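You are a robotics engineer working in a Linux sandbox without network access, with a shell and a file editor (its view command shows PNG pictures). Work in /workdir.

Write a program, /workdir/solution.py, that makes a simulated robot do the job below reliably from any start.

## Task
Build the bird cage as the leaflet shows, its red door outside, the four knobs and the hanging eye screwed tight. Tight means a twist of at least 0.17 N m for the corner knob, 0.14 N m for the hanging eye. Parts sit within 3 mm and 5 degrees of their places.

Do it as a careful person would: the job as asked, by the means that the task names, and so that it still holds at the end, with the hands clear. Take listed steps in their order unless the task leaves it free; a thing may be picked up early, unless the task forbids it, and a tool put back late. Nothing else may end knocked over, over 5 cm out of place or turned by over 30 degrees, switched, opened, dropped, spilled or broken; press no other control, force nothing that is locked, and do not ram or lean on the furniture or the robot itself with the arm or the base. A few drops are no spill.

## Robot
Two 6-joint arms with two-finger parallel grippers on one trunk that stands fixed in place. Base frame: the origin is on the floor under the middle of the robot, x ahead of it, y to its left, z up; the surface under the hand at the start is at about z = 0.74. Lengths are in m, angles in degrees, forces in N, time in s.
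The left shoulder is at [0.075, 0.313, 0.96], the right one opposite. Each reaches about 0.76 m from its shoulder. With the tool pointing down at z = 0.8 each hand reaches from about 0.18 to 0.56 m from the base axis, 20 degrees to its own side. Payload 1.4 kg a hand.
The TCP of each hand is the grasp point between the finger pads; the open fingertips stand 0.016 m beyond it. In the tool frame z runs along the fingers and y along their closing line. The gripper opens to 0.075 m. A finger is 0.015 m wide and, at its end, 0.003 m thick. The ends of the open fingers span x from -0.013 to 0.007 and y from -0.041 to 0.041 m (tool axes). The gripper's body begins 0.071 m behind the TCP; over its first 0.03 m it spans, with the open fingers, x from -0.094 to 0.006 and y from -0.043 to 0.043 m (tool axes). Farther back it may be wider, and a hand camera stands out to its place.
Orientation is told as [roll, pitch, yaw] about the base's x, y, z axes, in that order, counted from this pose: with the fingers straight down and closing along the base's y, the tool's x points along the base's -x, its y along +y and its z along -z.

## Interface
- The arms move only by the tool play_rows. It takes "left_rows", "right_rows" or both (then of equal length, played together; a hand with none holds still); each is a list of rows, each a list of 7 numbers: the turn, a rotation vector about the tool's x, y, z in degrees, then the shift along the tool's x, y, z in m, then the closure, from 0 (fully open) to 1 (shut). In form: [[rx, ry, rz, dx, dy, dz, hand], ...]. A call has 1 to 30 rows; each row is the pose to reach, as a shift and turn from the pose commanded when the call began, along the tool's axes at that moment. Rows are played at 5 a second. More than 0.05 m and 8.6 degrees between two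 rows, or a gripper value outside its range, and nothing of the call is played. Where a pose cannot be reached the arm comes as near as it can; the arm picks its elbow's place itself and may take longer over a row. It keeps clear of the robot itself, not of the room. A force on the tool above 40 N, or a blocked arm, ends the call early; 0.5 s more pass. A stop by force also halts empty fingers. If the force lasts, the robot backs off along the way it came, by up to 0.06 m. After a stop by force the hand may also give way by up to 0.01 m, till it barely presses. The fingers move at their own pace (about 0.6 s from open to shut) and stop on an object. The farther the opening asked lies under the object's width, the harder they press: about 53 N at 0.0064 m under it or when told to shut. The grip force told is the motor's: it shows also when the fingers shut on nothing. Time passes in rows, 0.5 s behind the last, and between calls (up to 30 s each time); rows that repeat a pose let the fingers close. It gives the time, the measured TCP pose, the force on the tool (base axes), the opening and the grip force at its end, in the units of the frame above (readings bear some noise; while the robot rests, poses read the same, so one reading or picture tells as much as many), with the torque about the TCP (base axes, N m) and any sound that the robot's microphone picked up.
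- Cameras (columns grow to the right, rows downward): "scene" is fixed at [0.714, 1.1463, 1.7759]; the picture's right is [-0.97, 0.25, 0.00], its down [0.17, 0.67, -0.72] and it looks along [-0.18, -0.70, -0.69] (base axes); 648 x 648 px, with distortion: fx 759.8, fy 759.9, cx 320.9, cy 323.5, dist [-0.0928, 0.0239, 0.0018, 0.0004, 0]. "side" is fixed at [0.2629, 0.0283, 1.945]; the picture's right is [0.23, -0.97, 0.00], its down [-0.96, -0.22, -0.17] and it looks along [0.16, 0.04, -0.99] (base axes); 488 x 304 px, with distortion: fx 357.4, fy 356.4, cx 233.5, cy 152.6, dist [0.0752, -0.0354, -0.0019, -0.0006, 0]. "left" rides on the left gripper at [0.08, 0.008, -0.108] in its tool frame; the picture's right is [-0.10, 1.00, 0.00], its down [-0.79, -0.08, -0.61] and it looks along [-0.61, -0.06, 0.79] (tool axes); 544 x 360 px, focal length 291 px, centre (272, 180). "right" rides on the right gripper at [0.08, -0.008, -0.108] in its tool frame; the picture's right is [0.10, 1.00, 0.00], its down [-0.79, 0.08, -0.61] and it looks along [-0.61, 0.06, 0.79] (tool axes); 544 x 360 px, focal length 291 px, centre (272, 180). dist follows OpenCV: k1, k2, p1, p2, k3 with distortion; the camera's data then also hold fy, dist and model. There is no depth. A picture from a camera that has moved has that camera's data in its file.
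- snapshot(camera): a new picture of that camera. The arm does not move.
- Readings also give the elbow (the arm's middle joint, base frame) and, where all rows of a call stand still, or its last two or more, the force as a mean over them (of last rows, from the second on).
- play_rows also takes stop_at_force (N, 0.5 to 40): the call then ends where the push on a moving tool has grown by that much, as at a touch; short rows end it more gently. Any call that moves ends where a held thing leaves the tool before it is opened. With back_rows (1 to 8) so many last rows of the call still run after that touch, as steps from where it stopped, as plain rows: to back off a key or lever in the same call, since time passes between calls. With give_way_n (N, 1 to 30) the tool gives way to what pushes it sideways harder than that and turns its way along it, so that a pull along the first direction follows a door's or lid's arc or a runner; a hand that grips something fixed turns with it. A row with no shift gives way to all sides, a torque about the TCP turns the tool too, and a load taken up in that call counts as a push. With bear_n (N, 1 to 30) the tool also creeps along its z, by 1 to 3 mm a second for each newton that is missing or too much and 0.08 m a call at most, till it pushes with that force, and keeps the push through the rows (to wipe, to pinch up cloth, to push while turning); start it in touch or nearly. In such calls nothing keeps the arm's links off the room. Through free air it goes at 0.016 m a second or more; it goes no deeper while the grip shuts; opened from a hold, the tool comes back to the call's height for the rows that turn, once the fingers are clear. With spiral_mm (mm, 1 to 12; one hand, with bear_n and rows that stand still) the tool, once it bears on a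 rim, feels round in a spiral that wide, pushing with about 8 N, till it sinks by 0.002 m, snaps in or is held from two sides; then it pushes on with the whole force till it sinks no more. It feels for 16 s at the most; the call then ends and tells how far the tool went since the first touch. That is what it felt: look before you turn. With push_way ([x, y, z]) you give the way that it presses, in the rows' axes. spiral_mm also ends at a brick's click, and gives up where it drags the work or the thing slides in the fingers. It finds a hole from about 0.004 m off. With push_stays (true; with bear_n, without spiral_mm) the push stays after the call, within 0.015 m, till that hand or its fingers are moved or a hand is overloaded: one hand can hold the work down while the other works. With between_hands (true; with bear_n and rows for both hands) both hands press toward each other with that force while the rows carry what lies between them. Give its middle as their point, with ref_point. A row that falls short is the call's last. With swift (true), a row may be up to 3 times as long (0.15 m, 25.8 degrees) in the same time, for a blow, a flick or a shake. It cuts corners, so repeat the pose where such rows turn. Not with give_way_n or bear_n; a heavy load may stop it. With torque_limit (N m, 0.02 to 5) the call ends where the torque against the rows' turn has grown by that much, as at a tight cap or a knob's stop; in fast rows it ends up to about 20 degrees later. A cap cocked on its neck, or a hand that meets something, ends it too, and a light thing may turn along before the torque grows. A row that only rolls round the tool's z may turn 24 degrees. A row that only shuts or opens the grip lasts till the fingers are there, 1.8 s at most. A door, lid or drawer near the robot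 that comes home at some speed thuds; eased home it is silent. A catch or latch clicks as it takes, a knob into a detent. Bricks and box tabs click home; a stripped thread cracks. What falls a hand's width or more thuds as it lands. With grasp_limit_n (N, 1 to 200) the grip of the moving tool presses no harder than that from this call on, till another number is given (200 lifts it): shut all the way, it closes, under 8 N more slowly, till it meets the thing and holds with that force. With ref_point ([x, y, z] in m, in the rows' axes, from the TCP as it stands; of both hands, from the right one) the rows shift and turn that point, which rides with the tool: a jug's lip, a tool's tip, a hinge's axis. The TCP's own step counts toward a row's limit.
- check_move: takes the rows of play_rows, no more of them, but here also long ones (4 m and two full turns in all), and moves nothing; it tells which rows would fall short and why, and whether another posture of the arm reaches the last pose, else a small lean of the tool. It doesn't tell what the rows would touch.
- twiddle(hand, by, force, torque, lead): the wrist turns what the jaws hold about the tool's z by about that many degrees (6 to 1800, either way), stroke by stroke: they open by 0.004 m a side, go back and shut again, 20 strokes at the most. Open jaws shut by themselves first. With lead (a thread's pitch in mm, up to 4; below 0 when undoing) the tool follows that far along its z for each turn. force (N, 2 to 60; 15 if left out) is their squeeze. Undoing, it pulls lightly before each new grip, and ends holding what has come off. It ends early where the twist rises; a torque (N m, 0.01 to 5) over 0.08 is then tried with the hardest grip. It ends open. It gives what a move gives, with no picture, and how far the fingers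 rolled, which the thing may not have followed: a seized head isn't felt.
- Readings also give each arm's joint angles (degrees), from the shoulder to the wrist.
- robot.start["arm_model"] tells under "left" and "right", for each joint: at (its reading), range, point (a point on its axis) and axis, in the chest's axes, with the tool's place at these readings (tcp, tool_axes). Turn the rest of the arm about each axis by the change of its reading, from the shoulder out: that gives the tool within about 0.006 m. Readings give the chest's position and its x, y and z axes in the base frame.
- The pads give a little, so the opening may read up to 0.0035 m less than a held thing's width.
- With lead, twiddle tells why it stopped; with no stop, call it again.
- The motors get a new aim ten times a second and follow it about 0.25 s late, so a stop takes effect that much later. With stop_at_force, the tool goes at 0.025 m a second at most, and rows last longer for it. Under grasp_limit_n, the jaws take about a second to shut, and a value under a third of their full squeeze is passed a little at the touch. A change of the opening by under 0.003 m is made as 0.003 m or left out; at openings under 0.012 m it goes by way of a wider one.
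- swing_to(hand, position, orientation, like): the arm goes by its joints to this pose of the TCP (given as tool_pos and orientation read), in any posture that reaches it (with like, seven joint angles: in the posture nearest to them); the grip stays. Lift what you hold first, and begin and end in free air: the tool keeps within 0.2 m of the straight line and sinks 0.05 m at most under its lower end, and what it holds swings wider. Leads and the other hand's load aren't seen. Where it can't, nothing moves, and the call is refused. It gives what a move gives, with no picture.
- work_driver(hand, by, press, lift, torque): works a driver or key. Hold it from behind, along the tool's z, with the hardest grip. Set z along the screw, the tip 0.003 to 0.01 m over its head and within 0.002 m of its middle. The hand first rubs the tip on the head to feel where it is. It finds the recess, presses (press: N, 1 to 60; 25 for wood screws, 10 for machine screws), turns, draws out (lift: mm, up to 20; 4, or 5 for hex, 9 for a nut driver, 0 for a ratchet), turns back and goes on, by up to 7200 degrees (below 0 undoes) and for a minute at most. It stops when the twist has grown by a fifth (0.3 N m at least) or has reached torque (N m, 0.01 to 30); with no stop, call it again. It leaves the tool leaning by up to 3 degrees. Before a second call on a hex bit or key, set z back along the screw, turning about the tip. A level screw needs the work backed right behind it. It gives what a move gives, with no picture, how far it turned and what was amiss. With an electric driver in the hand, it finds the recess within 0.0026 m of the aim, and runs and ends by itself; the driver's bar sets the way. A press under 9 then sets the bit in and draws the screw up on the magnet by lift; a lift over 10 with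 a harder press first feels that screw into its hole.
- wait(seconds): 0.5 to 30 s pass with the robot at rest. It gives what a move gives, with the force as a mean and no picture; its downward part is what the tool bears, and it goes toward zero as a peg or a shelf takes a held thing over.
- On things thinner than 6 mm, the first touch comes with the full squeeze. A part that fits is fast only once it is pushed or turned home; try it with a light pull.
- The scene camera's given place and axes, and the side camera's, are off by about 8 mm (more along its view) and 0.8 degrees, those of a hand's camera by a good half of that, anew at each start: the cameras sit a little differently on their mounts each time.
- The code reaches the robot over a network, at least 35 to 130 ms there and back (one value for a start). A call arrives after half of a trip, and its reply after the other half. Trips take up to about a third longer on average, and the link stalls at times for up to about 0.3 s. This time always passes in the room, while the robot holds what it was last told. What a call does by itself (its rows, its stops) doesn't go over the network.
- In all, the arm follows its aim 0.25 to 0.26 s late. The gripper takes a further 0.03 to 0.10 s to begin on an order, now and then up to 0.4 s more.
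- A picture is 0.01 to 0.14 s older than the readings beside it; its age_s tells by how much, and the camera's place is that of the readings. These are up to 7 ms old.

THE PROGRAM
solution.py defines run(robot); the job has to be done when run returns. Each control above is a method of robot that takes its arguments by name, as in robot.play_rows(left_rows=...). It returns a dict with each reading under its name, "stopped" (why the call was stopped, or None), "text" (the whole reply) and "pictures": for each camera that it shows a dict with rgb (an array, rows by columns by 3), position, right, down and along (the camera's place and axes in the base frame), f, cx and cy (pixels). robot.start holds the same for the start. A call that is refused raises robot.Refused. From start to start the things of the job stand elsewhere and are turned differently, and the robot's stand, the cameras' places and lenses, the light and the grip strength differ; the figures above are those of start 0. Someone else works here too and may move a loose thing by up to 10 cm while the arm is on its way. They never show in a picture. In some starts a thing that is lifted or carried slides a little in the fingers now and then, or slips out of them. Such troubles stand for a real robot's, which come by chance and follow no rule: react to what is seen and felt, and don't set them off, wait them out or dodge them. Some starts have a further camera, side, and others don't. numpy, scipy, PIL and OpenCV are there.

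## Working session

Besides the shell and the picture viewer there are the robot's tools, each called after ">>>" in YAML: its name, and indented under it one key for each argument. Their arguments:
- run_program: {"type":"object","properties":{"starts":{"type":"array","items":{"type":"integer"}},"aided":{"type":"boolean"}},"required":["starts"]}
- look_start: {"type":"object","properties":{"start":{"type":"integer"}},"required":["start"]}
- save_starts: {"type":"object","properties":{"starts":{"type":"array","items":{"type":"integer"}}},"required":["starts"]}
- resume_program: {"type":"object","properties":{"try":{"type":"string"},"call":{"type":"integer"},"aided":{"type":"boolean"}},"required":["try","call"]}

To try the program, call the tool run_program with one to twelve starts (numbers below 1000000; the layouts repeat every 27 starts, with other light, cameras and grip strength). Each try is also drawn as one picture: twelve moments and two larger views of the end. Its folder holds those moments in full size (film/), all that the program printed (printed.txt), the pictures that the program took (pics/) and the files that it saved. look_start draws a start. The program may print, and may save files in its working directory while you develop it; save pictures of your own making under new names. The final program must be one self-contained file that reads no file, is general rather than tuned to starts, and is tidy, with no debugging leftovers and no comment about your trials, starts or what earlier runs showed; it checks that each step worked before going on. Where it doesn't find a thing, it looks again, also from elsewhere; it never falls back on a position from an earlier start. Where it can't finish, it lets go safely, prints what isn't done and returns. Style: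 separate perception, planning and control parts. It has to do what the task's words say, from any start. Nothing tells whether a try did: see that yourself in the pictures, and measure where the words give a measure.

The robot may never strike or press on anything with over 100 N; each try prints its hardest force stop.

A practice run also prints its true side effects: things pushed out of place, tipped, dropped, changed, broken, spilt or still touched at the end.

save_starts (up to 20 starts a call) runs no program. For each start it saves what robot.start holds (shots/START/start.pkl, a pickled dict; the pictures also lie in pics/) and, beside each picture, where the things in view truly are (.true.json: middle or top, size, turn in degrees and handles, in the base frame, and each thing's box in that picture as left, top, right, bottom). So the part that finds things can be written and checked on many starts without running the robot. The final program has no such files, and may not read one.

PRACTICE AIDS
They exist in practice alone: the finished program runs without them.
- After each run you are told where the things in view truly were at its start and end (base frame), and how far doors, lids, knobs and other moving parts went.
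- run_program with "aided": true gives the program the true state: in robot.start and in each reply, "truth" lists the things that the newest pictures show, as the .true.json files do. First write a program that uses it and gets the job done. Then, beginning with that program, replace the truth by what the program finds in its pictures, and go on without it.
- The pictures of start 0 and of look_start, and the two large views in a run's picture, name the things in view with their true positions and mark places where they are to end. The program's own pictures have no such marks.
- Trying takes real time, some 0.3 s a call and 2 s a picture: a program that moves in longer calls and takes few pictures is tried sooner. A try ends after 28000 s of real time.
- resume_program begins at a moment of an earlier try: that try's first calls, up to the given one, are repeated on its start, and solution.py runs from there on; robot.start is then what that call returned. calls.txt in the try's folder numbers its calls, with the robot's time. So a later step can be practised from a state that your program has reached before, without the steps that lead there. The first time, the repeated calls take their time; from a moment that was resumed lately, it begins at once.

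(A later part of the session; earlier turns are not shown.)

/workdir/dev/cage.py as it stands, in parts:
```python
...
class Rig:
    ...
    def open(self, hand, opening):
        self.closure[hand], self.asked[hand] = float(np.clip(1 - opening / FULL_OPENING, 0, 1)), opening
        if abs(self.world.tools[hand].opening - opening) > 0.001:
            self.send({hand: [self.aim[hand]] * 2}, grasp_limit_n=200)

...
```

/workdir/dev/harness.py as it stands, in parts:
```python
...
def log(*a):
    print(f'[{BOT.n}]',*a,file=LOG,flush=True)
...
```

>>> run_program:
  starts: [287,279,283,278,270,271,272,273,274,275,276,277]
  aided: true

```text
start 287: the program ran to its end; ended at 3348 s after 1228 calls; force stops 0; side effects: none; picture: runs/047_start287/film.png
truly, at the start (base frame, m): cage base middle [0.506, 0.02, 0.838], turned -97.0 degrees; cage floor insert middle [0.403, -0.224, 0.753], turned -85.0 degrees; short cage panel middle [0.45, 0.28, 0.823], turned -90.0 degrees; short cage panel middle [0.51, 0.28, 0.823], turned -90.0 degrees; doorway cage panel middle [0.565, 0.28, 0.823], turned -90.0 degrees; long cage panel middle [0.63, 0.28, 0.823], turned -90.0 degrees; cage door middle [0.336, 0.381, 0.748], turned -98.0 degrees; corner post middle [0.38, 0.365, 0.828], turned -90.0 degrees; corner post middle [0.38, 0.308, 0.828], turned -90.0 degrees; corner post middle [0.38, 0.251, 0.828], turned -90.0 degrees; corner post middle [0.38, 0.194, 0.828], turned -90.0 degrees; perch middle [0.43, 0.428, 0.787], turned -90.0 degrees; seed cup middle [0.615, -0.497, 0.755], turned -2.0 degrees; perch middle [0.51, 0.428, 0.787], turned -90.0 degrees; seed cup middle [0.357, -0.477, 0.755], turned 154.0 degrees; cage roof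 middle [0.59, -0.281, 0.771], turned -98.0 degrees
truly, at the end (base frame, m): cage base middle [0.398, 0.004, 0.838], turned -110.0 degrees; cage floor insert middle [0.398, 0.005, 0.768], turned -109.0 degrees; short cage panel middle [0.432, 0.098, 0.838], turned -19.0 degrees; short cage panel middle [0.364, -0.091, 0.838], turned 160.0 degrees; doorway cage panel middle [0.328, 0.029, 0.838], turned -110.0 degrees; long cage panel middle [0.464, -0.019, 0.838], turned -110.0 degrees; cage door middle [0.317, 0.032, 0.808], turned -110.0 degrees; corner post middle [0.366, 0.122, 0.835], turned -109.0 degrees; corner post middle [0.299, -0.067, 0.835], turned -111.0 degrees; corner post middle [0.498, 0.075, 0.835], turned -111.0 degrees; corner post middle [0.43, -0.114, 0.835], turned -108.0 degrees; perch middle [0.409, -0.029, 0.798], turned 160.0 degrees; seed cup middle [0.447, 0.051, 0.774], turned 77.0 degrees; perch middle [0.386, 0.038, 0.798], turned 160.0 degrees; seed cup middle [0.348, -0.042, 0.774], turned -48.0 degrees; cage roof middle [0.398, 0.005, 0.946], turned -110.0 degrees
The cage is built; its knobs and its eye are tight.

start 279: the program ran to its end; ended at 3566 s after 1367 calls; force stops 0; side effects: none; picture: runs/047_start279/film.png
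truly, at the start (base frame, m): cage base middle [0.539, 0.018, 0.838], turned -88.0 degrees; cage floor insert middle [0.421, -0.212, 0.753], turned -95.0 degrees; short cage panel middle [0.45, 0.28, 0.823], turned -90.0 degrees; short cage panel middle [0.51, 0.28, 0.823], turned -90.0 degrees; doorway cage panel middle [0.565, 0.28, 0.823], turned -90.0 degrees; long cage panel middle [0.63, 0.28, 0.823], turned -90.0 degrees; cage door middle [0.564, 0.442, 0.753], turned 41.0 degrees; corner post middle [0.38, 0.365, 0.828], turned -90.0 degrees; corner post middle [0.38, 0.308, 0.828], turned -90.0 degrees; corner post middle [0.38, 0.251, 0.828], turned -90.0 degrees; corner post middle [0.38, 0.194, 0.828], turned -90.0 degrees; perch middle [0.43, 0.428, 0.787], turned -90.0 degrees; seed cup middle [0.489, -0.498, 0.755], turned 96.0 degrees; perch middle [0.51, 0.428, 0.787], turned -90.0 degrees; seed cup middle [0.363, -0.34, 0.755], turned -101.0 degrees; cage roof middle [0.638, -0.218, 0.771], turned 1.0 degrees
truly, at the end (base frame, m): cage base middle [0.407, -0.008, 0.838], turned -112.0 degrees; cage floor insert middle [0.407, -0.008, 0.768], turned -112.0 degrees; short cage panel middle [0.444, 0.084, 0.838], turned -22.0 degrees; short cage panel middle [0.37, -0.101, 0.838], turned 157.0 degrees; doorway cage panel middle [0.338, 0.02, 0.838], turned -112.0 degrees; long cage panel middle [0.472, -0.035, 0.838], turned -112.0 degrees; cage door middle [0.328, 0.024, 0.808], turned -112.0 degrees; corner post middle [0.38, 0.111, 0.835], turned -112.0 degrees; corner post middle [0.305, -0.074, 0.835], turned -112.0 degrees; corner post middle [0.509, 0.059, 0.835], turned -111.0 degrees; corner post middle [0.435, -0.127, 0.835],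 turned -109.0 degrees; perch middle [0.417, -0.043, 0.798], turned 158.0 degrees; seed cup middle [0.356, -0.052, 0.774], turned -104.0 degrees; perch middle [0.398, 0.026, 0.798], turned 157.0 degrees; seed cup middle [0.458, 0.035, 0.774], turned -128.0 degrees; cage roof middle [0.408, -0.008, 0.946], turned 68.0 degrees
The cage is built; its knobs and its eye are tight.

start 283: the program ran to its end; ended at 3953 s after 1494 calls; force stops 0; side effects: none; picture: runs/047_start283/film.png
truly, at the start (base frame, m): cage base middle [0.576, 0.048, 0.838], turned -92.0 degrees; cage floor insert middle [0.443, -0.193, 0.753], turned -81.0 degrees; short cage panel middle [0.5, 0.33, 0.823], turned -90.0 degrees; short cage panel middle [0.56, 0.33, 0.823], turned -90.0 degrees; doorway cage panel middle [0.615, 0.33, 0.823], turned -90.0 degrees; long cage panel middle [0.68, 0.33, 0.823], turned -90.0 degrees; cage door middle [0.525, 0.193, 0.758], turned -163.0 degrees; corner post middle [0.43, 0.415, 0.828], turned -90.0 degrees; corner post middle [0.43, 0.358, 0.828], turned -90.0 degrees; corner post middle [0.43, 0.301, 0.828], turned -90.0 degrees; corner post middle [0.43, 0.244, 0.828], turned -90.0 degrees; perch middle [0.48, 0.478, 0.787], turned -90.0 degrees; seed cup middle [0.556, -0.438, 0.755], turned 147.0 degrees; perch middle [0.56, 0.478, 0.787], turned -90.0 degrees; seed cup middle [0.676, -0.463, 0.755], turned 117.0 degrees; cage roof middle [0.682, -0.205, 0.771], turned -177.0 degrees
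truly, at the end (base frame, m): cage base middle [0.41, 0.005, 0.838], turned -118.0 degrees; cage floor insert middle [0.41, 0.004, 0.768], turned -118.0 degrees; short cage panel middle [0.456, 0.093, 0.839], turned 152.0 degrees; short cage panel middle [0.364, -0.084, 0.838], turned 152.0 degrees; doorway cage panel middle [0.344, 0.04, 0.838], turned -118.0 degrees; long cage panel middle [0.473, -0.029, 0.839], turned -118.0 degrees; cage door middle [0.333, 0.045, 0.808], turned -118.0 degrees; corner post middle [0.395, 0.126, 0.835], turned -120.0 degrees; corner post middle [0.301, -0.051, 0.835], turned -117.0 degrees; corner post middle [0.519, 0.06, 0.835], turned 152.0 degrees; corner post middle [0.425, -0.117, 0.835], turned -118.0 degrees; perch middle [0.416, -0.031, 0.798], turned 152.0 degrees; seed cup middle [0.355, -0.034, 0.774], turned -107.0 degrees; perch middle [0.404, 0.039, 0.798], turned 152.0 degrees; seed cup middle [0.465, 0.043, 0.774], turned -174.0 degrees; cage roof middle [0.41, 0.005, 0.946], turned -118.0 degrees
The cage is built; its knobs and its eye are tight.

start 278: the program ran to its end; ended at 3939 s after 1547 calls; force stops 0; side effects: none; picture: runs/047_start278/film.png
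truly, at the start (base frame, m): cage base middle [0.501, 0.132, 0.838], turned -147.0 degrees; cage floor insert middle [0.33, -0.139, 0.753], turned -86.0 degrees; short cage panel middle [0.4, 0.38, 0.823], turned -90.0 degrees; short cage panel middle [0.46, 0.38, 0.823], turned -90.0 degrees; doorway cage panel middle [0.515, 0.38, 0.823], turned -90.0 degrees; long cage panel middle [0.58, 0.38, 0.823], turned -90.0 degrees; cage door middle [0.31, 0.6, 0.745], turned 180.0 degrees; corner post middle [0.33, 0.465, 0.828], turned -90.0 degrees; corner post middle [0.33, 0.408, 0.828], turned -90.0 degrees; corner post middle [0.33, 0.351, 0.828], turned -90.0 degrees; corner post middle [0.33, 0.294, 0.828], turned -90.0 degrees; perch middle [0.38, 0.528, 0.787], turned -90.0 degrees; seed cup middle [0.484, -0.362, 0.755], turned -1.0 degrees; perch middle [0.46, 0.528, 0.787], turned -90.0 degrees; seed cup middle [0.297, -0.313, 0.755], turned 91.0 degrees; cage roof middle [0.539, -0.169, 0.771], turned 177.0 degrees
truly, at the end (base frame, m): cage base middle [0.399, 0.005, 0.838], turned -111.0 degrees; cage floor insert middle [0.399, 0.006, 0.768], turned 70.0 degrees; short cage panel middle [0.434, 0.098, 0.838], turned 159.0 degrees; short cage panel middle [0.364, -0.089, 0.838], turned 159.0 degrees; doorway cage panel middle [0.329, 0.032, 0.838], turned -111.0 degrees; long cage panel middle [0.466, -0.02, 0.838], turned -111.0 degrees; cage door middle [0.319, 0.036, 0.808], turned -111.0 degrees; corner post middle [0.37, 0.123, 0.835], turned 160.0 degrees; corner post middle [0.299, -0.064, 0.835], turned 161.0 degrees; corner post middle [0.501, 0.074, 0.835], turned 160.0 degrees; corner post middle [0.43, -0.113, 0.835], turned -107.0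 degrees; perch middle [0.41, -0.028, 0.798], turned 159.0 degrees; seed cup middle [0.45, 0.052, 0.774], turned 26.0 degrees; perch middle [0.389, 0.039, 0.798], turned 159.0 degrees; seed cup middle [0.35, -0.039, 0.774], turned 164.0 degrees; cage roof middle [0.4, 0.006, 0.946], turned -111.0 degrees
The cage is built; its knobs and its eye are tight.

start 270: the program ran to its end; ended at 3789 s after 1493 calls; force stops 0; side effects: none; picture: runs/047_start270/film.png
truly, at the start (base frame, m): cage base middle [0.56, 0.186, 0.838], turned 28.0 degrees; cage floor insert middle [0.395, -0.085, 0.753], turned -90.0 degrees; short cage panel middle [0.45, 0.43, 0.823], turned -90.0 degrees; short cage panel middle [0.51, 0.43, 0.823], turned -90.0 degrees; doorway cage panel middle [0.565, 0.43, 0.823], turned -90.0 degrees; long cage panel middle [0.63, 0.43, 0.823], turned -90.0 degrees; cage door middle [0.57, 0.566, 0.753], turned 143.0 degrees; corner post middle [0.38, 0.515, 0.828], turned -90.0 degrees; corner post middle [0.38, 0.458, 0.828], turned -90.0 degrees; corner post middle [0.38, 0.401, 0.828], turned -90.0 degrees; corner post middle [0.38, 0.344, 0.828], turned -90.0 degrees; perch middle [0.43, 0.578, 0.787], turned -90.0 degrees; seed cup middle [0.476, -0.306, 0.755], turned 52.0 degrees; perch middle [0.51, 0.578, 0.787], turned -90.0 degrees; seed cup middle [0.376, -0.309, 0.755], turned 93.0 degrees; cage roof middle [0.565, -0.113, 0.771], turned -87.0 degrees
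truly, at the end (base frame, m): cage base middle [0.39, -0.003, 0.838], turned 70.0 degrees; cage floor insert middle [0.389, -0.003, 0.768], turned 69.0 degrees; short cage panel middle [0.425, 0.091, 0.838], turned 160.0 degrees; short cage panel middle [0.355, -0.097, 0.838], turned 160.0 degrees; doorway cage panel middle [0.319, 0.023, 0.838], turned -110.0 degrees; long cage panel middle [0.455, -0.027, 0.838], turned -110.0 degrees; cage door middle [0.309, 0.027, 0.808], turned -110.0 degrees; corner post middle [0.359, 0.115, 0.835], turned -110.0 degrees; corner post middle [0.289, -0.072, 0.835], turned -112.0 degrees; corner post middle [0.49, 0.067, 0.835], turned 157.0 degrees; corner post middle [0.421, -0.121, 0.835], turned 162.0 degrees; perch middle [0.4, -0.037, 0.798], turned 159.0 degrees; seed cup middle [0.44, 0.043, 0.774], turned 77.0 degrees; perch middle [0.379, 0.031, 0.798], turned 158.0 degrees; seed cup middle [0.34, -0.048, 0.774], turned -155.0 degrees; cage roof middle [0.39, -0.003, 0.946], turned -110.0 degrees
The cage is built; its knobs and its eye are tight.

start 271: the program ran to its end; ended at 3549 s after 1410 calls; force stops 0; side effects: none; picture: runs/047_start271/film.png
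truly, at the start (base frame, m): cage base middle [0.571, 0.163, 0.838], turned 8.0 degrees; cage floor insert middle [0.392, -0.127, 0.753], turned -89.0 degrees; short cage panel middle [0.45, 0.38, 0.823], turned -90.0 degrees; short cage panel middle [0.51, 0.38, 0.823], turned -90.0 degrees; doorway cage panel middle [0.565, 0.38, 0.823], turned -90.0 degrees; long cage panel middle [0.63, 0.38, 0.823], turned -90.0 degrees; cage door middle [0.338, 0.601, 0.745], turned -67.0 degrees; corner post middle [0.38, 0.465, 0.828], turned -90.0 degrees; corner post middle [0.38, 0.408, 0.828], turned -90.0 degrees; corner post middle [0.38, 0.351, 0.828], turned -90.0 degrees; corner post middle [0.38, 0.294, 0.828], turned -90.0 degrees; perch middle [0.43, 0.528, 0.787], turned -90.0 degrees; seed cup middle [0.424, -0.267, 0.755], turned 47.0 degrees; perch middle [0.51, 0.528, 0.787], turned -90.0 degrees; seed cup middle [0.572, -0.37, 0.755], turned -11.0 degrees; cage roof middle [0.579, -0.153, 0.771], turned -84.0 degrees
truly, at the end (base frame, m): cage base middle [0.397, 0.014, 0.838], turned 70.0 degrees; cage floor insert middle [0.397, 0.015, 0.768], turned 69.0 degrees; short cage panel middle [0.431, 0.108, 0.838], turned 160.0 degrees; short cage panel middle [0.363, -0.08, 0.838], turned 160.0 degrees; doorway cage panel middle [0.327, 0.04, 0.838], turned -110.0 degrees; long cage panel middle [0.463, -0.01, 0.838], turned -111.0 degrees; cage door middle [0.316, 0.043, 0.808], turned -110.0 degrees; corner post middle [0.365, 0.132, 0.835], turned -110.0 degrees; corner post middle [0.297, -0.056, 0.835], turned -108.0 degrees; corner post middle [0.498, 0.084, 0.835], turned 160.0 degrees; corner post middle [0.429, -0.104, 0.835], turned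 162.0 degrees; perch middle [0.408, -0.019, 0.798], turned 160.0 degrees; seed cup middle [0.447, 0.061, 0.774], turned 70.0 degrees; perch middle [0.387, 0.049, 0.798], turned 160.0 degrees; seed cup middle [0.348, -0.03, 0.774], turned 96.0 degrees; cage roof middle [0.397, 0.014, 0.946], turned -110.0 degrees
The cage is built; its knobs and its eye are tight.

start 272: the program ran to its end; ended at 3826 s after 1458 calls; force stops 0; side effects: none; picture: runs/047_start272/film.png
truly, at the start (base frame, m): cage base middle [0.596, -0.046, 0.838], turned -179.0 degrees; cage floor insert middle [0.388, -0.271, 0.753], turned 90.0 degrees; short cage panel middle [0.45, 0.28, 0.823], turned -90.0 degrees; short cage panel middle [0.51, 0.28, 0.823], turned -90.0 degrees; doorway cage panel middle [0.565, 0.28, 0.823], turned -90.0 degrees; long cage panel middle [0.63, 0.28, 0.823], turned -90.0 degrees; cage door middle [0.401, 0.512, 0.745], turned 113.0 degrees; corner post middle [0.38, 0.365, 0.828], turned -90.0 degrees; corner post middle [0.38, 0.308, 0.828], turned -90.0 degrees; corner post middle [0.38, 0.251, 0.828], turned -90.0 degrees; corner post middle [0.38, 0.194, 0.828], turned -90.0 degrees; perch middle [0.43, 0.428, 0.787], turned -90.0 degrees; seed cup middle [0.45, -0.472, 0.755], turned -49.0 degrees; perch middle [0.51, 0.428, 0.787], turned -90.0 degrees; seed cup middle [0.52, -0.51, 0.755], turned 6.0 degrees; cage roof middle [0.599, -0.291, 0.771], turned -81.0 degrees
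truly, at the end (base frame, m): cage base middle [0.393, 0.007, 0.838], turned -111.0 degrees; cage floor insert middle [0.392, 0.008, 0.768], turned 69.0 degrees; short cage panel middle [0.428, 0.1, 0.838], turned -21.0 degrees; short cage panel middle [0.358, -0.087, 0.838], turned 159.0 degrees; doorway cage panel middle [0.323, 0.032, 0.838], turned -111.0 degrees; long cage panel middle [0.459, -0.018, 0.838], turned -111.0 degrees; cage door middle [0.312, 0.037, 0.808], turned -111.0 degrees; corner post middle [0.362, 0.125, 0.835], turned -111.0 degrees; corner post middle [0.292, -0.062, 0.835], turned -112.0 degrees; corner post middle [0.494, 0.076, 0.835], turned -107.0 degrees; corner post middle [0.423, -0.112, 0.835], turned -21.0 degrees; perch middle [0.403, -0.027, 0.798], turned 160.0 degrees; seed cup middle [0.442, 0.053, 0.774], turned 25.0 degrees; perch middle [0.381, 0.041, 0.798], turned -20.0 degrees; seed cup middle [0.341, -0.037, 0.774], turned 126.0 degrees; cage roof middle [0.392, 0.007, 0.946], turned -111.0 degrees
The cage is built; its knobs and its eye are tight.

start 273: the program ran to its end; ended at 3379 s after 1251 calls; force stops 0; side effects: none; picture: runs/047_start273/film.png
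truly, at the start (base frame, m): cage base middle [0.552, 0.08, 0.838], turned 70.0 degrees; cage floor insert middle [0.393, -0.258, 0.753], turned 90.0 degrees; short cage panel middle [0.45, 0.33, 0.823], turned -90.0 degrees; short cage panel middle [0.51, 0.33, 0.823], turned -90.0 degrees; doorway cage panel middle [0.565, 0.33, 0.823], turned -90.0 degrees; long cage panel middle [0.63, 0.33, 0.823], turned -90.0 degrees; cage door middle [0.444, 0.598, 0.745], turned -46.0 degrees; corner post middle [0.38, 0.415, 0.828], turned -90.0 degrees; corner post middle [0.38, 0.358, 0.828], turned -90.0 degrees; corner post middle [0.38, 0.301, 0.828], turned -90.0 degrees; corner post middle [0.38, 0.244, 0.828], turned -90.0 degrees; perch middle [0.43, 0.478, 0.787], turned -90.0 degrees; seed cup middle [0.444, -0.38, 0.755], turned -92.0 degrees; perch middle [0.51, 0.478, 0.787], turned -90.0 degrees; seed cup middle [0.508, -0.464, 0.755], turned -155.0 degrees; cage roof middle [0.568, -0.203, 0.771], turned -96.0 degrees
truly, at the end (base frame, m): cage base middle [0.392, 0.006, 0.838], turned 64.0 degrees; cage floor insert middle [0.392, 0.006, 0.768], turned 64.0 degrees; short cage panel middle [0.436, 0.095, 0.838], turned 154.0 degrees; short cage panel middle [0.349, -0.085, 0.838], turned -26.0 degrees; doorway cage panel middle [0.325, 0.038, 0.838], turned -116.0 degrees; long cage panel middle [0.456, -0.026, 0.838], turned -116.0 degrees; cage door middle [0.315, 0.042, 0.808], turned -116.0 degrees; corner post middle [0.373, 0.126, 0.835], turned -116.0 degrees; corner post middle [0.285, -0.054, 0.835], turned -116.0 degrees; corner post middle [0.499, 0.065, 0.835], turned 156.0 degrees; corner post middle [0.412, -0.116, 0.835], turned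 -117.0 degrees; perch middle [0.399, -0.029, 0.798], turned 154.0 degrees; seed cup middle [0.338, -0.034, 0.774], turned 26.0 degrees; perch middle [0.384, 0.041, 0.798], turned 154.0 degrees; seed cup middle [0.446, 0.047, 0.774], turned -133.0 degrees; cage roof middle [0.392, 0.005, 0.946], turned -116.0 degrees
The cage is built; its knobs and its eye are tight.

start 274: the program ran to its end; ended at 3609 s after 1418 calls; force stops 0; side effects: none; picture: runs/047_start274/film.png
truly, at the start (base frame, m): cage base middle [0.569, 0.089, 0.838], turned -178.0 degrees; cage floor insert middle [0.31, -0.167, 0.753], turned -90.0 degrees; short cage panel middle [0.4, 0.33, 0.823], turned -90.0 degrees; short cage panel middle [0.46, 0.33, 0.823], turned -90.0 degrees; doorway cage panel middle [0.515, 0.33, 0.823], turned -90.0 degrees; long cage panel middle [0.58, 0.33, 0.823], turned -90.0 degrees; cage door middle [0.704, 0.353, 0.745], turned 49.0 degrees; corner post middle [0.33, 0.415, 0.828], turned -90.0 degrees; corner post middle [0.33, 0.358, 0.828], turned -90.0 degrees; corner post middle [0.33, 0.301, 0.828], turned -90.0 degrees; corner post middle [0.33, 0.244, 0.828], turned -90.0 degrees; perch middle [0.38, 0.478, 0.787], turned -90.0 degrees; seed cup middle [0.308, -0.313, 0.755], turned 147.0 degrees; perch middle [0.46, 0.478, 0.787], turned -90.0 degrees; seed cup middle [0.543, -0.408, 0.755], turned 128.0 degrees; cage roof middle [0.555, -0.183, 0.771], turned 179.0 degrees
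truly, at the end (base frame, m): cage base middle [0.405, -0.011, 0.838], turned -110.0 degrees; cage floor insert middle [0.404, -0.011, 0.768], turned 69.0 degrees; short cage panel middle [0.44, 0.081, 0.838], turned 159.0 degrees; short cage panel middle [0.371, -0.105, 0.838], turned -21.0 degrees; doorway cage panel middle [0.334, 0.016, 0.838], turned -111.0 degrees; long cage panel middle [0.471, -0.037, 0.838], turned -111.0 degrees; cage door middle [0.324, 0.02, 0.808], turned -111.0 degrees; corner post middle [0.374, 0.107, 0.835], turned 160.0 degrees; corner post middle [0.304, -0.081, 0.835], turned -106.0 degrees; corner post middle [0.506, 0.058, 0.835], turned 161.0 degrees; corner post middle [0.436, -0.13, 0.835], turned -111.0 degrees; perch middle [0.415, -0.046, 0.798], turned 160.0 degrees; seed cup middle [0.354, -0.056, 0.774], turned 170.0 degrees; perch middle [0.394, 0.022, 0.798], turned 159.0 degrees; seed cup middle [0.455, 0.034, 0.774], turned 157.0 degrees; cage roof middle [0.405, -0.011, 0.946], turned 70.0 degrees
The cage is built; its knobs and its eye are tight.

start 275: the program ran to its end; ended at 3410 s after 1270 calls; force stops 0; side effects: none; picture: runs/047_start275/film.png
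truly, at the start (base frame, m): cage base middle [0.491, 0.005, 0.838], turned 159.0 degrees; cage floor insert middle [0.328, -0.25, 0.753], turned -85.0 degrees; short cage panel middle [0.4, 0.28, 0.823], turned -90.0 degrees; short cage panel middle [0.46, 0.28, 0.823], turned -90.0 degrees; doorway cage panel middle [0.515, 0.28, 0.823], turned -90.0 degrees; long cage panel middle [0.58, 0.28, 0.823], turned -90.0 degrees; cage door middle [0.468, 0.509, 0.745], turned -137.0 degrees; corner post middle [0.33, 0.365, 0.828], turned -90.0 degrees; corner post middle [0.33, 0.308, 0.828], turned -90.0 degrees; corner post middle [0.33, 0.251, 0.828], turned -90.0 degrees; corner post middle [0.33, 0.194, 0.828], turned -90.0 degrees; perch middle [0.38, 0.428, 0.787], turned -90.0 degrees; seed cup middle [0.439, -0.231, 0.755], turned 13.0 degrees; perch middle [0.46, 0.428, 0.787], turned -90.0 degrees; seed cup middle [0.472, -0.399, 0.755], turned 9.0 degrees; cage roof middle [0.601, -0.255, 0.771], turned -95.0 degrees
truly, at the end (base frame, m): cage base middle [0.398, 0.002, 0.838], turned 70.0 degrees; cage floor insert middle [0.397, 0.003, 0.768], turned -110.0 degrees; short cage panel middle [0.432, 0.096, 0.838], turned -21.0 degrees; short cage panel middle [0.363, -0.092, 0.838], turned 160.0 degrees; doorway cage panel middle [0.327, 0.027, 0.838], turned -110.0 degrees; long cage panel middle [0.464, -0.022, 0.838], turned -110.0 degrees; cage door middle [0.316, 0.031, 0.808], turned -110.0 degrees; corner post middle [0.367, 0.121, 0.835], turned -110.0 degrees; corner post middle [0.298, -0.068, 0.835], turned -110.0 degrees; corner post middle [0.498, 0.072, 0.835], turned -111.0 degrees; corner post middle [0.429, -0.116, 0.835], turned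 -111.0 degrees; perch middle [0.408, -0.031, 0.798], turned 160.0 degrees; seed cup middle [0.347, -0.042, 0.774], turned 140.0 degrees; perch middle [0.386, 0.037, 0.798], turned -20.0 degrees; seed cup middle [0.446, 0.049, 0.774], turned 110.0 degrees; cage roof middle [0.398, 0.003, 0.946], turned -111.0 degrees
The cage is built; its knobs and its eye are tight.

start 276: the program ran to its end; ended at 3371 s after 1240 calls; force stops 0; side effects: none; picture: runs/047_start276/film.png
truly, at the start (base frame, m): cage base middle [0.609, -0.054, 0.838], turned 84.0 degrees; cage floor insert middle [0.409, -0.299, 0.753], turned -103.0 degrees; short cage panel middle [0.45, 0.23, 0.823], turned -90.0 degrees; short cage panel middle [0.51, 0.23, 0.823], turned -90.0 degrees; doorway cage panel middle [0.565, 0.23, 0.823], turned -90.0 degrees; long cage panel middle [0.63, 0.23, 0.823], turned -90.0 degrees; cage door middle [0.469, 0.458, 0.745], turned -175.0 degrees; corner post middle [0.38, 0.315, 0.828], turned -90.0 degrees; corner post middle [0.38, 0.258, 0.828], turned -90.0 degrees; corner post middle [0.38, 0.201, 0.828], turned -90.0 degrees; corner post middle [0.38, 0.144, 0.828], turned -90.0 degrees; perch middle [0.43, 0.378, 0.787], turned -90.0 degrees; seed cup middle [0.325, -0.459, 0.755], turned -92.0 degrees; perch middle [0.51, 0.378, 0.787], turned -90.0 degrees; seed cup middle [0.456, -0.581, 0.755], turned 12.0 degrees; cage roof middle [0.617, -0.36, 0.771], turned -105.0 degrees
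truly, at the end (base frame, m): cage base middle [0.402, -0.034, 0.838], turned 70.0 degrees; cage floor insert middle [0.402, -0.034, 0.768], turned -110.0 degrees; short cage panel middle [0.436, 0.059, 0.838], turned -20.0 degrees; short cage panel middle [0.368, -0.129, 0.838], turned -20.0 degrees; doorway cage panel middle [0.331, -0.009, 0.838], turned -110.0 degrees; long cage panel middle [0.468, -0.058, 0.838], turned -110.0 degrees; cage door middle [0.321, -0.005, 0.808], turned -110.0 degrees; corner post middle [0.37, 0.083, 0.835], turned -110.0 degrees; corner post middle [0.302, -0.105, 0.835], turned -110.0 degrees; corner post middle [0.501, 0.036, 0.835], turned -109.0 degrees; corner post middle [0.434, -0.152, 0.835], turned -20.0 degrees; perch middle [0.413, -0.068, 0.798], turned 160.0 degrees; seed cup middle [0.352, -0.081, 0.774], turned -17.0 degrees; perch middle [0.39, 0.0, 0.798], turned -20.0 degrees; seed cup middle [0.451, 0.012, 0.774], turned 89.0 degrees; cage roof middle [0.401, -0.034, 0.946], turned -110.0 degrees
The cage is built; its knobs and its eye are tight.

start 277: the program ran to its end; ended at 3603 s after 1393 calls; force stops 0; side effects: none; picture: runs/047_start277/film.png
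truly, at the start (base frame, m): cage base middle [0.47, 0.065, 0.838], turned -90.0 degrees; cage floor insert middle [0.381, -0.195, 0.753], turned 110.0 degrees; short cage panel middle [0.4, 0.33, 0.823], turned -90.0 degrees; short cage panel middle [0.46, 0.33, 0.823], turned -90.0 degrees; doorway cage panel middle [0.515, 0.33, 0.823], turned -90.0 degrees; long cage panel middle [0.58, 0.33, 0.823], turned -90.0 degrees; cage door middle [0.68, 0.377, 0.745], turned 36.0 degrees; corner post middle [0.33, 0.415, 0.828], turned -90.0 degrees; corner post middle [0.33, 0.358, 0.828], turned -90.0 degrees; corner post middle [0.33, 0.301, 0.828], turned -90.0 degrees; corner post middle [0.33, 0.244, 0.828], turned -90.0 degrees; perch middle [0.38, 0.478, 0.787], turned -90.0 degrees; seed cup middle [0.355, -0.437, 0.755], turned -119.0 degrees; perch middle [0.46, 0.478, 0.787], turned -90.0 degrees; seed cup middle [0.459, -0.463, 0.755], turned -176.0 degrees; cage roof middle [0.593, -0.214, 0.771], turned 100.0 degrees
truly, at the end (base frame, m): cage base middle [0.397, -0.001, 0.838], turned -113.0 degrees; cage floor insert middle [0.396, 0.0, 0.768], turned -113.0 degrees; short cage panel middle [0.436, 0.091, 0.838], turned 157.0 degrees; short cage panel middle [0.357, -0.095, 0.838], turned 157.0 degrees; doorway cage panel middle [0.327, 0.027, 0.838], turned -113.0 degrees; long cage panel middle [0.461, -0.029, 0.838], turned -113.0 degrees; cage door middle [0.317, 0.031, 0.808], turned -113.0 degrees; corner post middle [0.372, 0.118, 0.835], turned -113.0 degrees; corner post middle [0.293, -0.066, 0.835], turned -113.0 degrees; corner post middle [0.5, 0.063, 0.835], turned 155.0 degrees; corner post middle [0.422, -0.121, 0.835], turned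 -109.0 degrees; perch middle [0.405, -0.035, 0.798], turned 156.0 degrees; perch middle [0.387, 0.034, 0.798], turned 156.0 degrees; seed cup middle [0.448, 0.043, 0.774], turned -153.0 degrees; cage roof middle [0.396, 0.0, 0.946], turned 67.0 degrees; corner knob middle [0.5, 0.063, 0.938], turned 143.0 degrees
The cage is built; its knobs and its eye are tight.
```

```bash
cd /workdir/runs; for r in 047_*; do echo "== $r"; grep -h "TROUBLE" $r/log.txt | cut -c1-110; grep -h POSTS $r/log.txt | tail -4 | cut -c1-150; done; cat ../dev/harness.py | sed -n 1,77p
```

```text
== 047_start270
[103] TROUBLE there is no way to set the tray aside 
[109] TROUBLE there is no way to set the tray aside 
[110] TROUBLE there is no way to set the tray aside 
[111] TROUBLE there is no way to set the tray aside 
[112] TROUBLE there is no way to set the tray aside 
[190] TROUBLE the tray or its seat has moved 
[262] TROUBLE the tray or its seat has moved 
[756] TROUBLE there is no way to bring the door to its place 
[769] TROUBLE the door does not sit in the fingers as planned 
[778] TROUBLE the left arm cannot reach 
[1327] TROUBLE there is no way to bring the eye to its place 
[1357] TROUBLE the right arm was stopped: stopped in row 9 (right hand): the held thing left the tool; the com
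[702] POSTS [0, -2, -2, 2] 70.0
[750] POSTS [0, -2, -1, 2] 70.0
[953] POSTS [0, -2, -2, 2] 70.0
[1487] POSTS [0, -3, -2, 2] 70.0
== 047_start271
[101] TROUBLE the knob 3 is not as it was thought to be 
[134] TROUBLE there is no way to set the tray aside 
[137] TROUBLE there is no way to set the tray aside 
[1122] POSTS [0, 0, 3, 2] 70.0
[1180] POSTS [0, 0, 2, 2] 70.0
[1263] POSTS [0, 0, 3, 2] 70.0
[1325] POSTS [0, 0, 2, 2] 70.0
== 047_start272
[795] TROUBLE the roof is not down in its seat 
[1339] TROUBLE the eye does not go in 
[1343] TROUBLE there is no way to bring the eye to its place 
[1150] POSTS [0, 4, -2, 0] -110.0
[1159] POSTS [0, 3, -2, 0] -110.0
[1166] POSTS [0, 4, -2, 0] -110.0
[1452] POSTS [0, 4, -1, 0] -111.0
== 047_start273
[49] TROUBLE there is no way to set the knob 1 aside 
[50] TROUBLE there is no way to set the knob 1 aside 
[51] TROUBLE there is no way to set the knob 1 aside 
[887] TROUBLE the knob 4 is not as it was thought to be 
[890] TROUBLE there is no way to bring the knob 4 to its place 
[894] TROUBLE the knob 4 is not as it was thought to be 
[1042] POSTS [0, 2, 0, -1] 71.0
[1083] POSTS [0, 2, 0, 0] 71.0
[1207] POSTS [0, 1, 0, -1] 72.0
[1229] POSTS [0, 2, 0, -1] 69.0
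== 047_start274
[109] TROUBLE there is no way to set the tray aside 
[111] TROUBLE there is no way to set the tray aside 
[623] TROUBLE there is no way to bring the door to its place 
[636] TROUBLE the door does not sit in the fingers as planned 
[1238] TROUBLE the eye does not go in 
[1304] TROUBLE the eye does not go in 
[1028] POSTS [-1, 1, 4, -1] -110.0
[1042] POSTS [0, 2, 5, 0] -111.0
[1093] POSTS [-1, 1, 4, -1] -110.0
[1117] POSTS [0, 1, 4, -1] -110.0
== 047_start275
[182] TROUBLE the right arm was stopped: stopped in row 12 (right hand): the held thing left the tool; the com
[1016] POSTS [1, 0, 1, 0] 73.0
[1025] POSTS [1, 0, 0, 0] 73.0
[1027] POSTS [0, 0, 0, 0] 73.0
[1183] POSTS [0, -1, 0, -1] 74.0
== 047_start276
[1075] POSTS [0, 2, -1, 0] 70.0
[1076] POSTS [0, 1, -1, 0] 70.0
[1096] POSTS [0, 2, 0, 0] 70.0
[1212] POSTS [0, 1, 0, 0] 70.0
== 047_start277
[82] TROUBLE the knob 3 has turned in the fingers 
[538] TROUBLE the short 2 or its seat has moved 
[680] TROUBLE there is no way to bring the door to its place 
[695] TROUBLE the door does not sit in the fingers as planned 
[704] TROUBLE the left arm cannot reach 
[1255] TROUBLE the eye does not go in 
[1259] TROUBLE there is no way to bring the eye to its place 
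[1132] POSTS [0, -2, -1, 4] -109.0
[1354] POSTS [0, -1, 0, 5] -109.0
[1363] POSTS [0, -2, -1, 4] -109.0
[1373] POSTS [0, -2, 0, 4] -113.0
== 047_start278
[100] TROUBLE there is no way to set the tray aside 
[102] TROUBLE there is no way to set the tray aside 
[868] TROUBLE the knob 2 does not go in 
[950] TROUBLE the knob 2 does not go in 
[1331] TROUBLE the eye has turned in the fingers 
[1333] TROUBLE there is no way to bring the eye to its place 
[1493] TROUBLE the eye is not as it was thought to be 
[1518] TROUBLE the eye is not as it was thought to be 
[1197] POSTS [1, 1, 2, 3] -109.0
[1202] POSTS [1, 1, 2, 4] -109.0
[1529] POSTS [1, 1, 2, 3] -108.0
[1530] POSTS [1, 1, 2, 4] -111.0
== 047_start279
[73] TROUBLE there is no way to set the knob 2 aside 
[76] TROUBLE there is no way to set the knob 2 aside 
[77] TROUBLE there is no way to set the knob 2 aside 
[628] TROUBLE the long or its seat has moved 
[752] TROUBLE the roof is not as it was thought to be 
[934] TROUBLE the knob 4 is not as it was thought to be 
[959] TROUBLE the right hand missed the knob 4 
[1245] POSTS [0, 0, -1, 3] -111.0
[1246] POSTS [-1, 0, -1, 3] -111.0
[1249] POSTS [0, 0, -1, 3] -111.0
[1350] POSTS [0, 1, 0, 3] -112.0
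== 047_start283
[72] TROUBLE the knob 2 is not where it was 
[104] TROUBLE there is no way to set the knob 3 aside 
[107] TROUBLE there is no way to set the knob 3 aside 
[108] TROUBLE there is no way to set the knob 3 aside 
[112] TROUBLE the knob 4 is not as it was thought to be 
[144] TROUBLE the door does not sit in the fingers as planned 
[1140] TROUBLE there is no way to bring the knob 3 to its place 
[1160] TROUBLE there is no way to bring the knob 3 to its place 
[1341] TROUBLE the eye does not go in 
[1424] POSTS [-2, 1, 1, 0] -112.0
[1436] POSTS [-2, 0, 1, 0] -111.0
[1445] POSTS [-3, 0, 1, 0] -110.0
[1456] POSTS [-2, 0, 1, 0] -110.0
== 047_start287
[789] POSTS [1, -2, -1, 1] -109.0
[792] POSTS [0, -2, -1, 1] -109.0
[1044] POSTS [0, -2, -2, 1] -109.0
[1067] POSTS [1, -1, -1, 2] -110.0
"""dev harness: logs calls and pictures, checkpoints the worker's state"""
import resource,inspect,pickle,time,os,io,cv2,numpy as np,traceback
import cage
from cage import *
np.set_printoptions(precision=2,suppress=True,linewidth=220)
class Pk(pickle.Pickler):
    def persistent_id(s,o):
        if isinstance(o,Kind): return [k for k,v in KINDS.items() if v is o][0]
        if isinstance(o,Bot): return 'robot'
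class Un(pickle.Unpickler):
    def persistent_load(s,k): return s.robot if k=='robot' else KINDS[k]
def dump(o,f):
    with open(f,'wb') as h: Pk(h).dump(o)
def undump(f,robot=None):
    u=Un(open(f,'rb')); u.robot=robot; return u.load()
def overlay(w,pic,k=1,only=None,cam=None):
    th=w.known(); im=(255*(pic.rgb/255.)**.8).astype('uint8'); im[pic.sight<50]=im[pic.sight<50]*(.85,.85,1)
    im=cv2.resize(im,None,fx=k,fy=k,interpolation=cv2.INTER_CUBIC)
    idx=[i for i,t in enumerate(th) if only is None or t.name in only]
    if idx:
      M=Marks(pic,[(t.kind.shape,inv(pic.place)@w.apparent(pic,t).pose()) for t in th],idx)
      if len(M.pixel):
        M.search(3,2); ok=(M.fits/(1+M.offsets**2)**2).max(1)
        for p,n,o in zip(M.pixel,M.normal,ok):
          q=(p+.5)*k-.5; t=n[::-1]*(1,-1)*k*.6
          cv2.line(im,tuple(((q-t)*16).astype(int)),tuple(((q+t)*16).astype(int)),(0,255,255) if o>.2 else (255,0,255),1,cv2.LINE_AA,4)
    return im
class Bot:
    def __init__(s,robot,n=0): s.r=robot; s.start=robot.start; s.Refused=robot.Refused; s.n=n; s.f=open('trace.txt','w'); s.clock=0; s.t0=time.time(); s.truth=robot.start.get('truth')
    def __getattr__(s,name):
        def call(**k):
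            s.n+=1
            try: r=getattr(s.r,name)(**k)
            except s.Refused as e: log('REFUSED',name,str(e)[:300]); raise
            s.last=r; s.clock=r.get('clock',s.clock); s.truth=r.get('truth') or s.truth
            moved(s,r); posts(r)
            if r.get('stopped'): log('STOPPED',r['stopped'][:200])
            for key in r:
                if 'reach' in key or 'sound' in key or 'heard' in key: log('NOTE',key,str(r[key])[:200])
            s.f.write(f"#{s.n} {name} { {a:(len(b) if 'rows' in a else b) for a,b in k.items()} }\n{r.get('text','') if name!='snapshot' else ''}\n"); s.f.flush()
            return r
        return call
RAW=False; BOT=None; LOG=None
def log(*a):
    print(f'[{BOT.n}]',*a,file=LOG,flush=True)
def mm(g): return '['+' '.join(f'{v:.1f}' for v in g[:3]*1e3)+' | '+' '.join(f'{v:.1f}' for v in g[3:]/DEG)+']'
def begin(robot,n=0,states=False):
    global BOT,LOG
    BOT=Bot(robot,n); LOG=open('log.txt','w'); os.makedirs('ov',exist_ok=True); os.makedirs('ck',exist_ok=True); cage.log=log; cage.mm=mm; cage.checkpoint=checkpoint; cage.lag=lag; cage.show=show; cage.tru=tru
    old=World.observe
    def observe(self,picture,only=None):
        if states:
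            dump((self,dict(rgb=picture.rgb,f=picture.f,centre=picture.centre,name=picture.name,sight=picture.sight.astype('f2')),only),f'ov/{BOT.n:04d}.pkl')
        r=old(self,picture,only)
        cv2.imwrite(f'ov/{BOT.n:04d}_{picture.name}.jpg',overlay(self,picture)[...,::-1],[1,92])
        if RAW: cv2.imwrite(f'ov/{BOT.n:04d}_{picture.name}.png',picture.rgb[...,::-1])
        print(f'    see {BOT.n} {picture.name}',' '.join(f"{t.name.replace(' ','')}:{v:.2f}" for t,v in r.items()),file=LOG,flush=True)
        return r
    World.observe=observe
    def init(self,*a):
        Exception.__init__(self,*a); import inspect
        w=next((f.frame.f_locals['self'] for f in inspect.stack(0) if isinstance(f.frame.f_locals.get('self'),Worker)),None)
        if w: dump(w,f'ck/T{BOT.n}.pkl')
    Trouble.__init__=init
    return BOT
def checkpoint(w,tag=''):
def restore(robot,run,n,**k):
    b=begin(robot,n,**k); return upgrade(undump(f'/workdir/runs/{run}/ck/{n}.pkl',b))
def upgrade(w):
    if not hasattr(w.world,'guises'): w.world.guises={h:Frame(w.world.belief,w.world.room,np.eye(4),ON_TABLE) for h in HANDS}
    for t in w.things.values(): [vars(t).setdefault(*a) for a in (('misses',0),('stands',False),('source',t.pose()))]
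    vars(w).setdefault('done',[]); vars(w).setdefault('engaged',{h for h in HANDS if w.world.held(h)})
    vars(w.planner).setdefault('tried',collections.defaultdict(list))
    if not hasattr(w.planner,'reserved'): w.planner.reserved=[]
    if not hasattr(w.rig,'anchored'): w.rig.anchored={h:False for h in HANDS}
    return w
```

```bash
cd /workdir/runs; sed -n '88,200p' ../dev/harness.py | grep -n "def posts" -A16; python - <<'E'
import glob,re
for r in sorted(glob.glob('04[67]_*')):
    last='';out=[]
    for l in open(r+'/log.txt'):
        if 'POSTS' in l: last=l.split('POSTS')[1].split(']')[0].replace(' ','')+']'
        if 'CHECKPOINT' in l:
            t=l.split('CHECKPOINT')[1].strip()
            t=re.sub(r' \d+s .*','',t)
            if t in('post 4','short 1','short 2','long','doorway','door','roof','eye'): out.append(f'{t[0]}{t[-1]}{last}')
    print(r[-3:],' '.join(out))
E
```

```text
38:def posts(r):
39-    t=r.get('truth')
40-    if not t: return
41-    t=t['things'] if isinstance(t,dict) else t
42-    for o in t:
43-        if NAMES.get(o['name'])=='base': TRUE['base']=o
44-    b=TRUE.get('base'); old=dict(POSTS)
45-    if not b or not any(NAMES.get(o['name'])=='base' for o in t): return
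46-    for o in t:
47-        if NAMES.get(o['name'])=='post':
48-            yb=b['yaw']*DEG; yb+=round(wrap(CAGE_YAW-yb)/math.pi)*math.pi
49-            rel=rot_z(-yb)@(np.array(o['centre'])-b['centre'])
50-            if np.abs(np.abs(rel)-(.1,.07,.003)).max()<.004: POSTS[(int(rel[0]>0),int(rel[1]>0))]=round(wrap(o['yaw']*DEG-yb,math.pi/2)/DEG)
51-    if POSTS!=old: log('POSTS',[POSTS.get(k) for k in((0,0),(0,1),(1,0),(1,1))],b['yaw'])
243 p4[0,2,0,1] s1[0,1,0,1] s2[0,1,-2,1] dy[0,1,-2,1] lg[0,-2,-2,2] dy[-1,-2,-2,2] dr[-1,-2,0,2] rf[-1,-2,0,2] ee[1,-1,0,2] ee[1,-1,0,2]
252 
254 ee p4[1,1,1,3] s1[0,1,1,3] s2[0,1,1,0] dy[0,1,1,0] lg[0,0,1,-1] dy[0,0,2,-1] dr[0,0,0,-1] rf[0,0,0,-1] ee[0,0,0,-1]
256 dr p4[-1,0,-1,1] s1[-1,0,-1,1] s2[-1,0,-2,1] dy[-1,0,-2,1] lg[-1,0,-2,-1] dy[-1,0,-1,-1] dr[-1,0,-1,-1] rf[-1,0,-1,-1] ee[0,1,-1,0]
260 p4[2,1,0,0] s1[1,2,0,0] s2[1,2,0,1] dy[1,2,0,1] lg[1,-2,0,0] dy[1,-2,4,0] dr[1,-2,4,0]
261 p4[-1,-3,1,1] s1[0,-1,1,1] s2[0,-1,0,-1] dy[0,-1,0,-1] lg[0,-2,0,0] dy[-1,-2,5,0] dr[-1,-2,5,0] rf[-1,-2,5,0] ee[0,-1,5,1]
262 p4[0,2,-1,0] s1[-1,3,-1,0] s2[-1,3,0,-2] dy[-1,3,0,-2] lg[-1,-1,0,1] dy[-2,-1,1,1] dr[-2,-1,1,1] dr[-2,-1,1,1] rf[-2,-1,1,1] ee[-3,-1,1,1]
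263 rf p4[0,-1,1,1] s1[0,2,1,1] s2[0,2,-1,1] dy[0,2,-1,1] lg[0,0,-1,4] dy[-1,0,3,4] dr[-1,0,4,4] rf[-1,0,4,4] ee[-1,0,4,4]
264 p4[1,-2,0,0] s1[0,3,0,0] s2[0,3,0,-1] dy[0,3,0,-1] lg[0,2,0,-1] dy[0,2,1,-1] dr[0,2,1,-1] dr[0,2,1,-1] rf[0,2,1,-1] ee[0,1,0,-1]
265 dr p4[0,1,-3,0] s1[-1,0,-3,0] s2[-1,0,1,0] dy[-1,0,1,0] lg[-1,-1,1,0] dy[-2,-1,1,0] dr[-1,-1,1,0] rf[-1,-1,1,0] ee[-1,-1,1,0]
266 p4[1,2,1,0] s1[-1,2,1,0] s2[-1,2,2,0] dy[-1,2,2,0] lg[-1,0,2,1] dy[-1,0,2,1] dr[-1,0,1,1] rf[-1,0,1,0] ee[0,0,0,0]
269 p4[1,2,-1,2] s1[0,1,-1,2] s2[0,1,-3,1] dy[0,1,-3,1] lg[0,0,-3,-1] dy[-2,0,2,-1] dr[-2,0,2,-1] rf[-2,0,2,-1] ee[-2,0,1,-1]
270 rf p4[1,1,0,2] s1[0,1,0,2] s2[0,1,-2,2] dy[0,1,-2,2] lg[0,-2,-2,2] dy[0,-2,-1,2] dr[0,-2,-1,2] rf[0,-2,-1,2] ee[0,-2,-2,2] ee[0,-3,-2,2]
271 p4[0,1,0,3] s1[0,2,0,3] s2[0,2,0,2] dy[0,2,0,2] lg[0,1,0,2] dy[-1,1,4,2] dr[-1,1,3,2] rf[-1,1,3,2] ee[0,0,2,2]
272 p4[0,2,0,0] s1[-1,1,0,0] s2[-1,1,-1,2] dy[-1,1,-1,2] lg[-1,4,-1,0] dy[-2,4,1,0] dr[1,4,-3,0] rf[1,4,-3,0] ee[0,4,-2,0] ee[0,4,-1,0]
273 p4[0,2,1,1] s1[-1,2,1,1] s2[-1,2,1,0] dy[-1,2,1,0] lg[-1,2,1,0] dy[0,2,2,0] dr[0,2,0,0] rf[0,2,0,0] ee[0,2,0,-1]
274 rf p4[-1,2,0,0] s1[-1,2,0,0] s2[-1,2,0,0] dy[-1,2,0,0] lg[-1,2,0,-1] dy[-1,2,4,-1] dr[-1,2,4,-1] rf[-1,2,4,-1] ee[0,1,4,-1] ee[0,1,4,-1]
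275 p4[1,1,0,1] s1[0,0,0,1] s2[0,0,1,0] dy[0,0,1,0] lg[0,0,1,-1] dy[0,0,1,-1] dr[0,0,0,-1] rf[0,0,0,-1] ee[0,-1,0,-1]
276 p4[0,1,1,0] s1[0,1,1,0] s2[0,1,-1,0] dy[0,1,-1,0] lg[0,1,-1,-1] dy[0,1,-1,-1] dr[0,1,-1,-1] rf[0,1,-1,-1] ee[0,1,0,0]
277 p4[1,3,0,0] s1[0,3,0,0] s2[0,3,-3,6] dy[0,3,-3,6] lg[0,-1,-3,5] dy[0,-1,1,5] dr[0,-1,0,5] rf[0,-1,0,5] ee[0,-2,-1,4] ee[0,-2,0,4]
278 rf p4[1,1,2,0] s1[0,1,2,0] s2[0,1,-3,1] dy[0,1,-3,1] lg[0,1,-3,4] dy[0,1,5,4] dr[1,1,2,4] rf[1,1,2,4] ee[1,1,2,4] ee[1,1,2,4]
279 p4[0,2,0,1] s1[-1,2,0,1] s2[-1,2,1,0] dy[-1,2,1,0] lg[-1,1,1,3] dy[0,1,-1,3] dr[0,1,-1,3] rf[0,1,-1,3] ee[0,1,0,3]
283 dr p4[1,1,-2,2] s1[-1,2,-2,2] s2[-1,2,-1,0] dy[-1,2,-1,0] lg[-1,0,-1,0] dy[-2,0,1,0] dr[-2,0,1,0] rf[-2,0,1,0] ee[-2,0,1,0]
287 p4[0,-2,0,0] s1[0,-1,0,0] s2[0,-1,-1,1] dy[0,-1,-1,1] lg[0,-1,-1,2] dy[0,-1,-1,2] dr[1,-1,-1,2] rf[1,-1,-1,2] ee[1,-1,-1,2]
```

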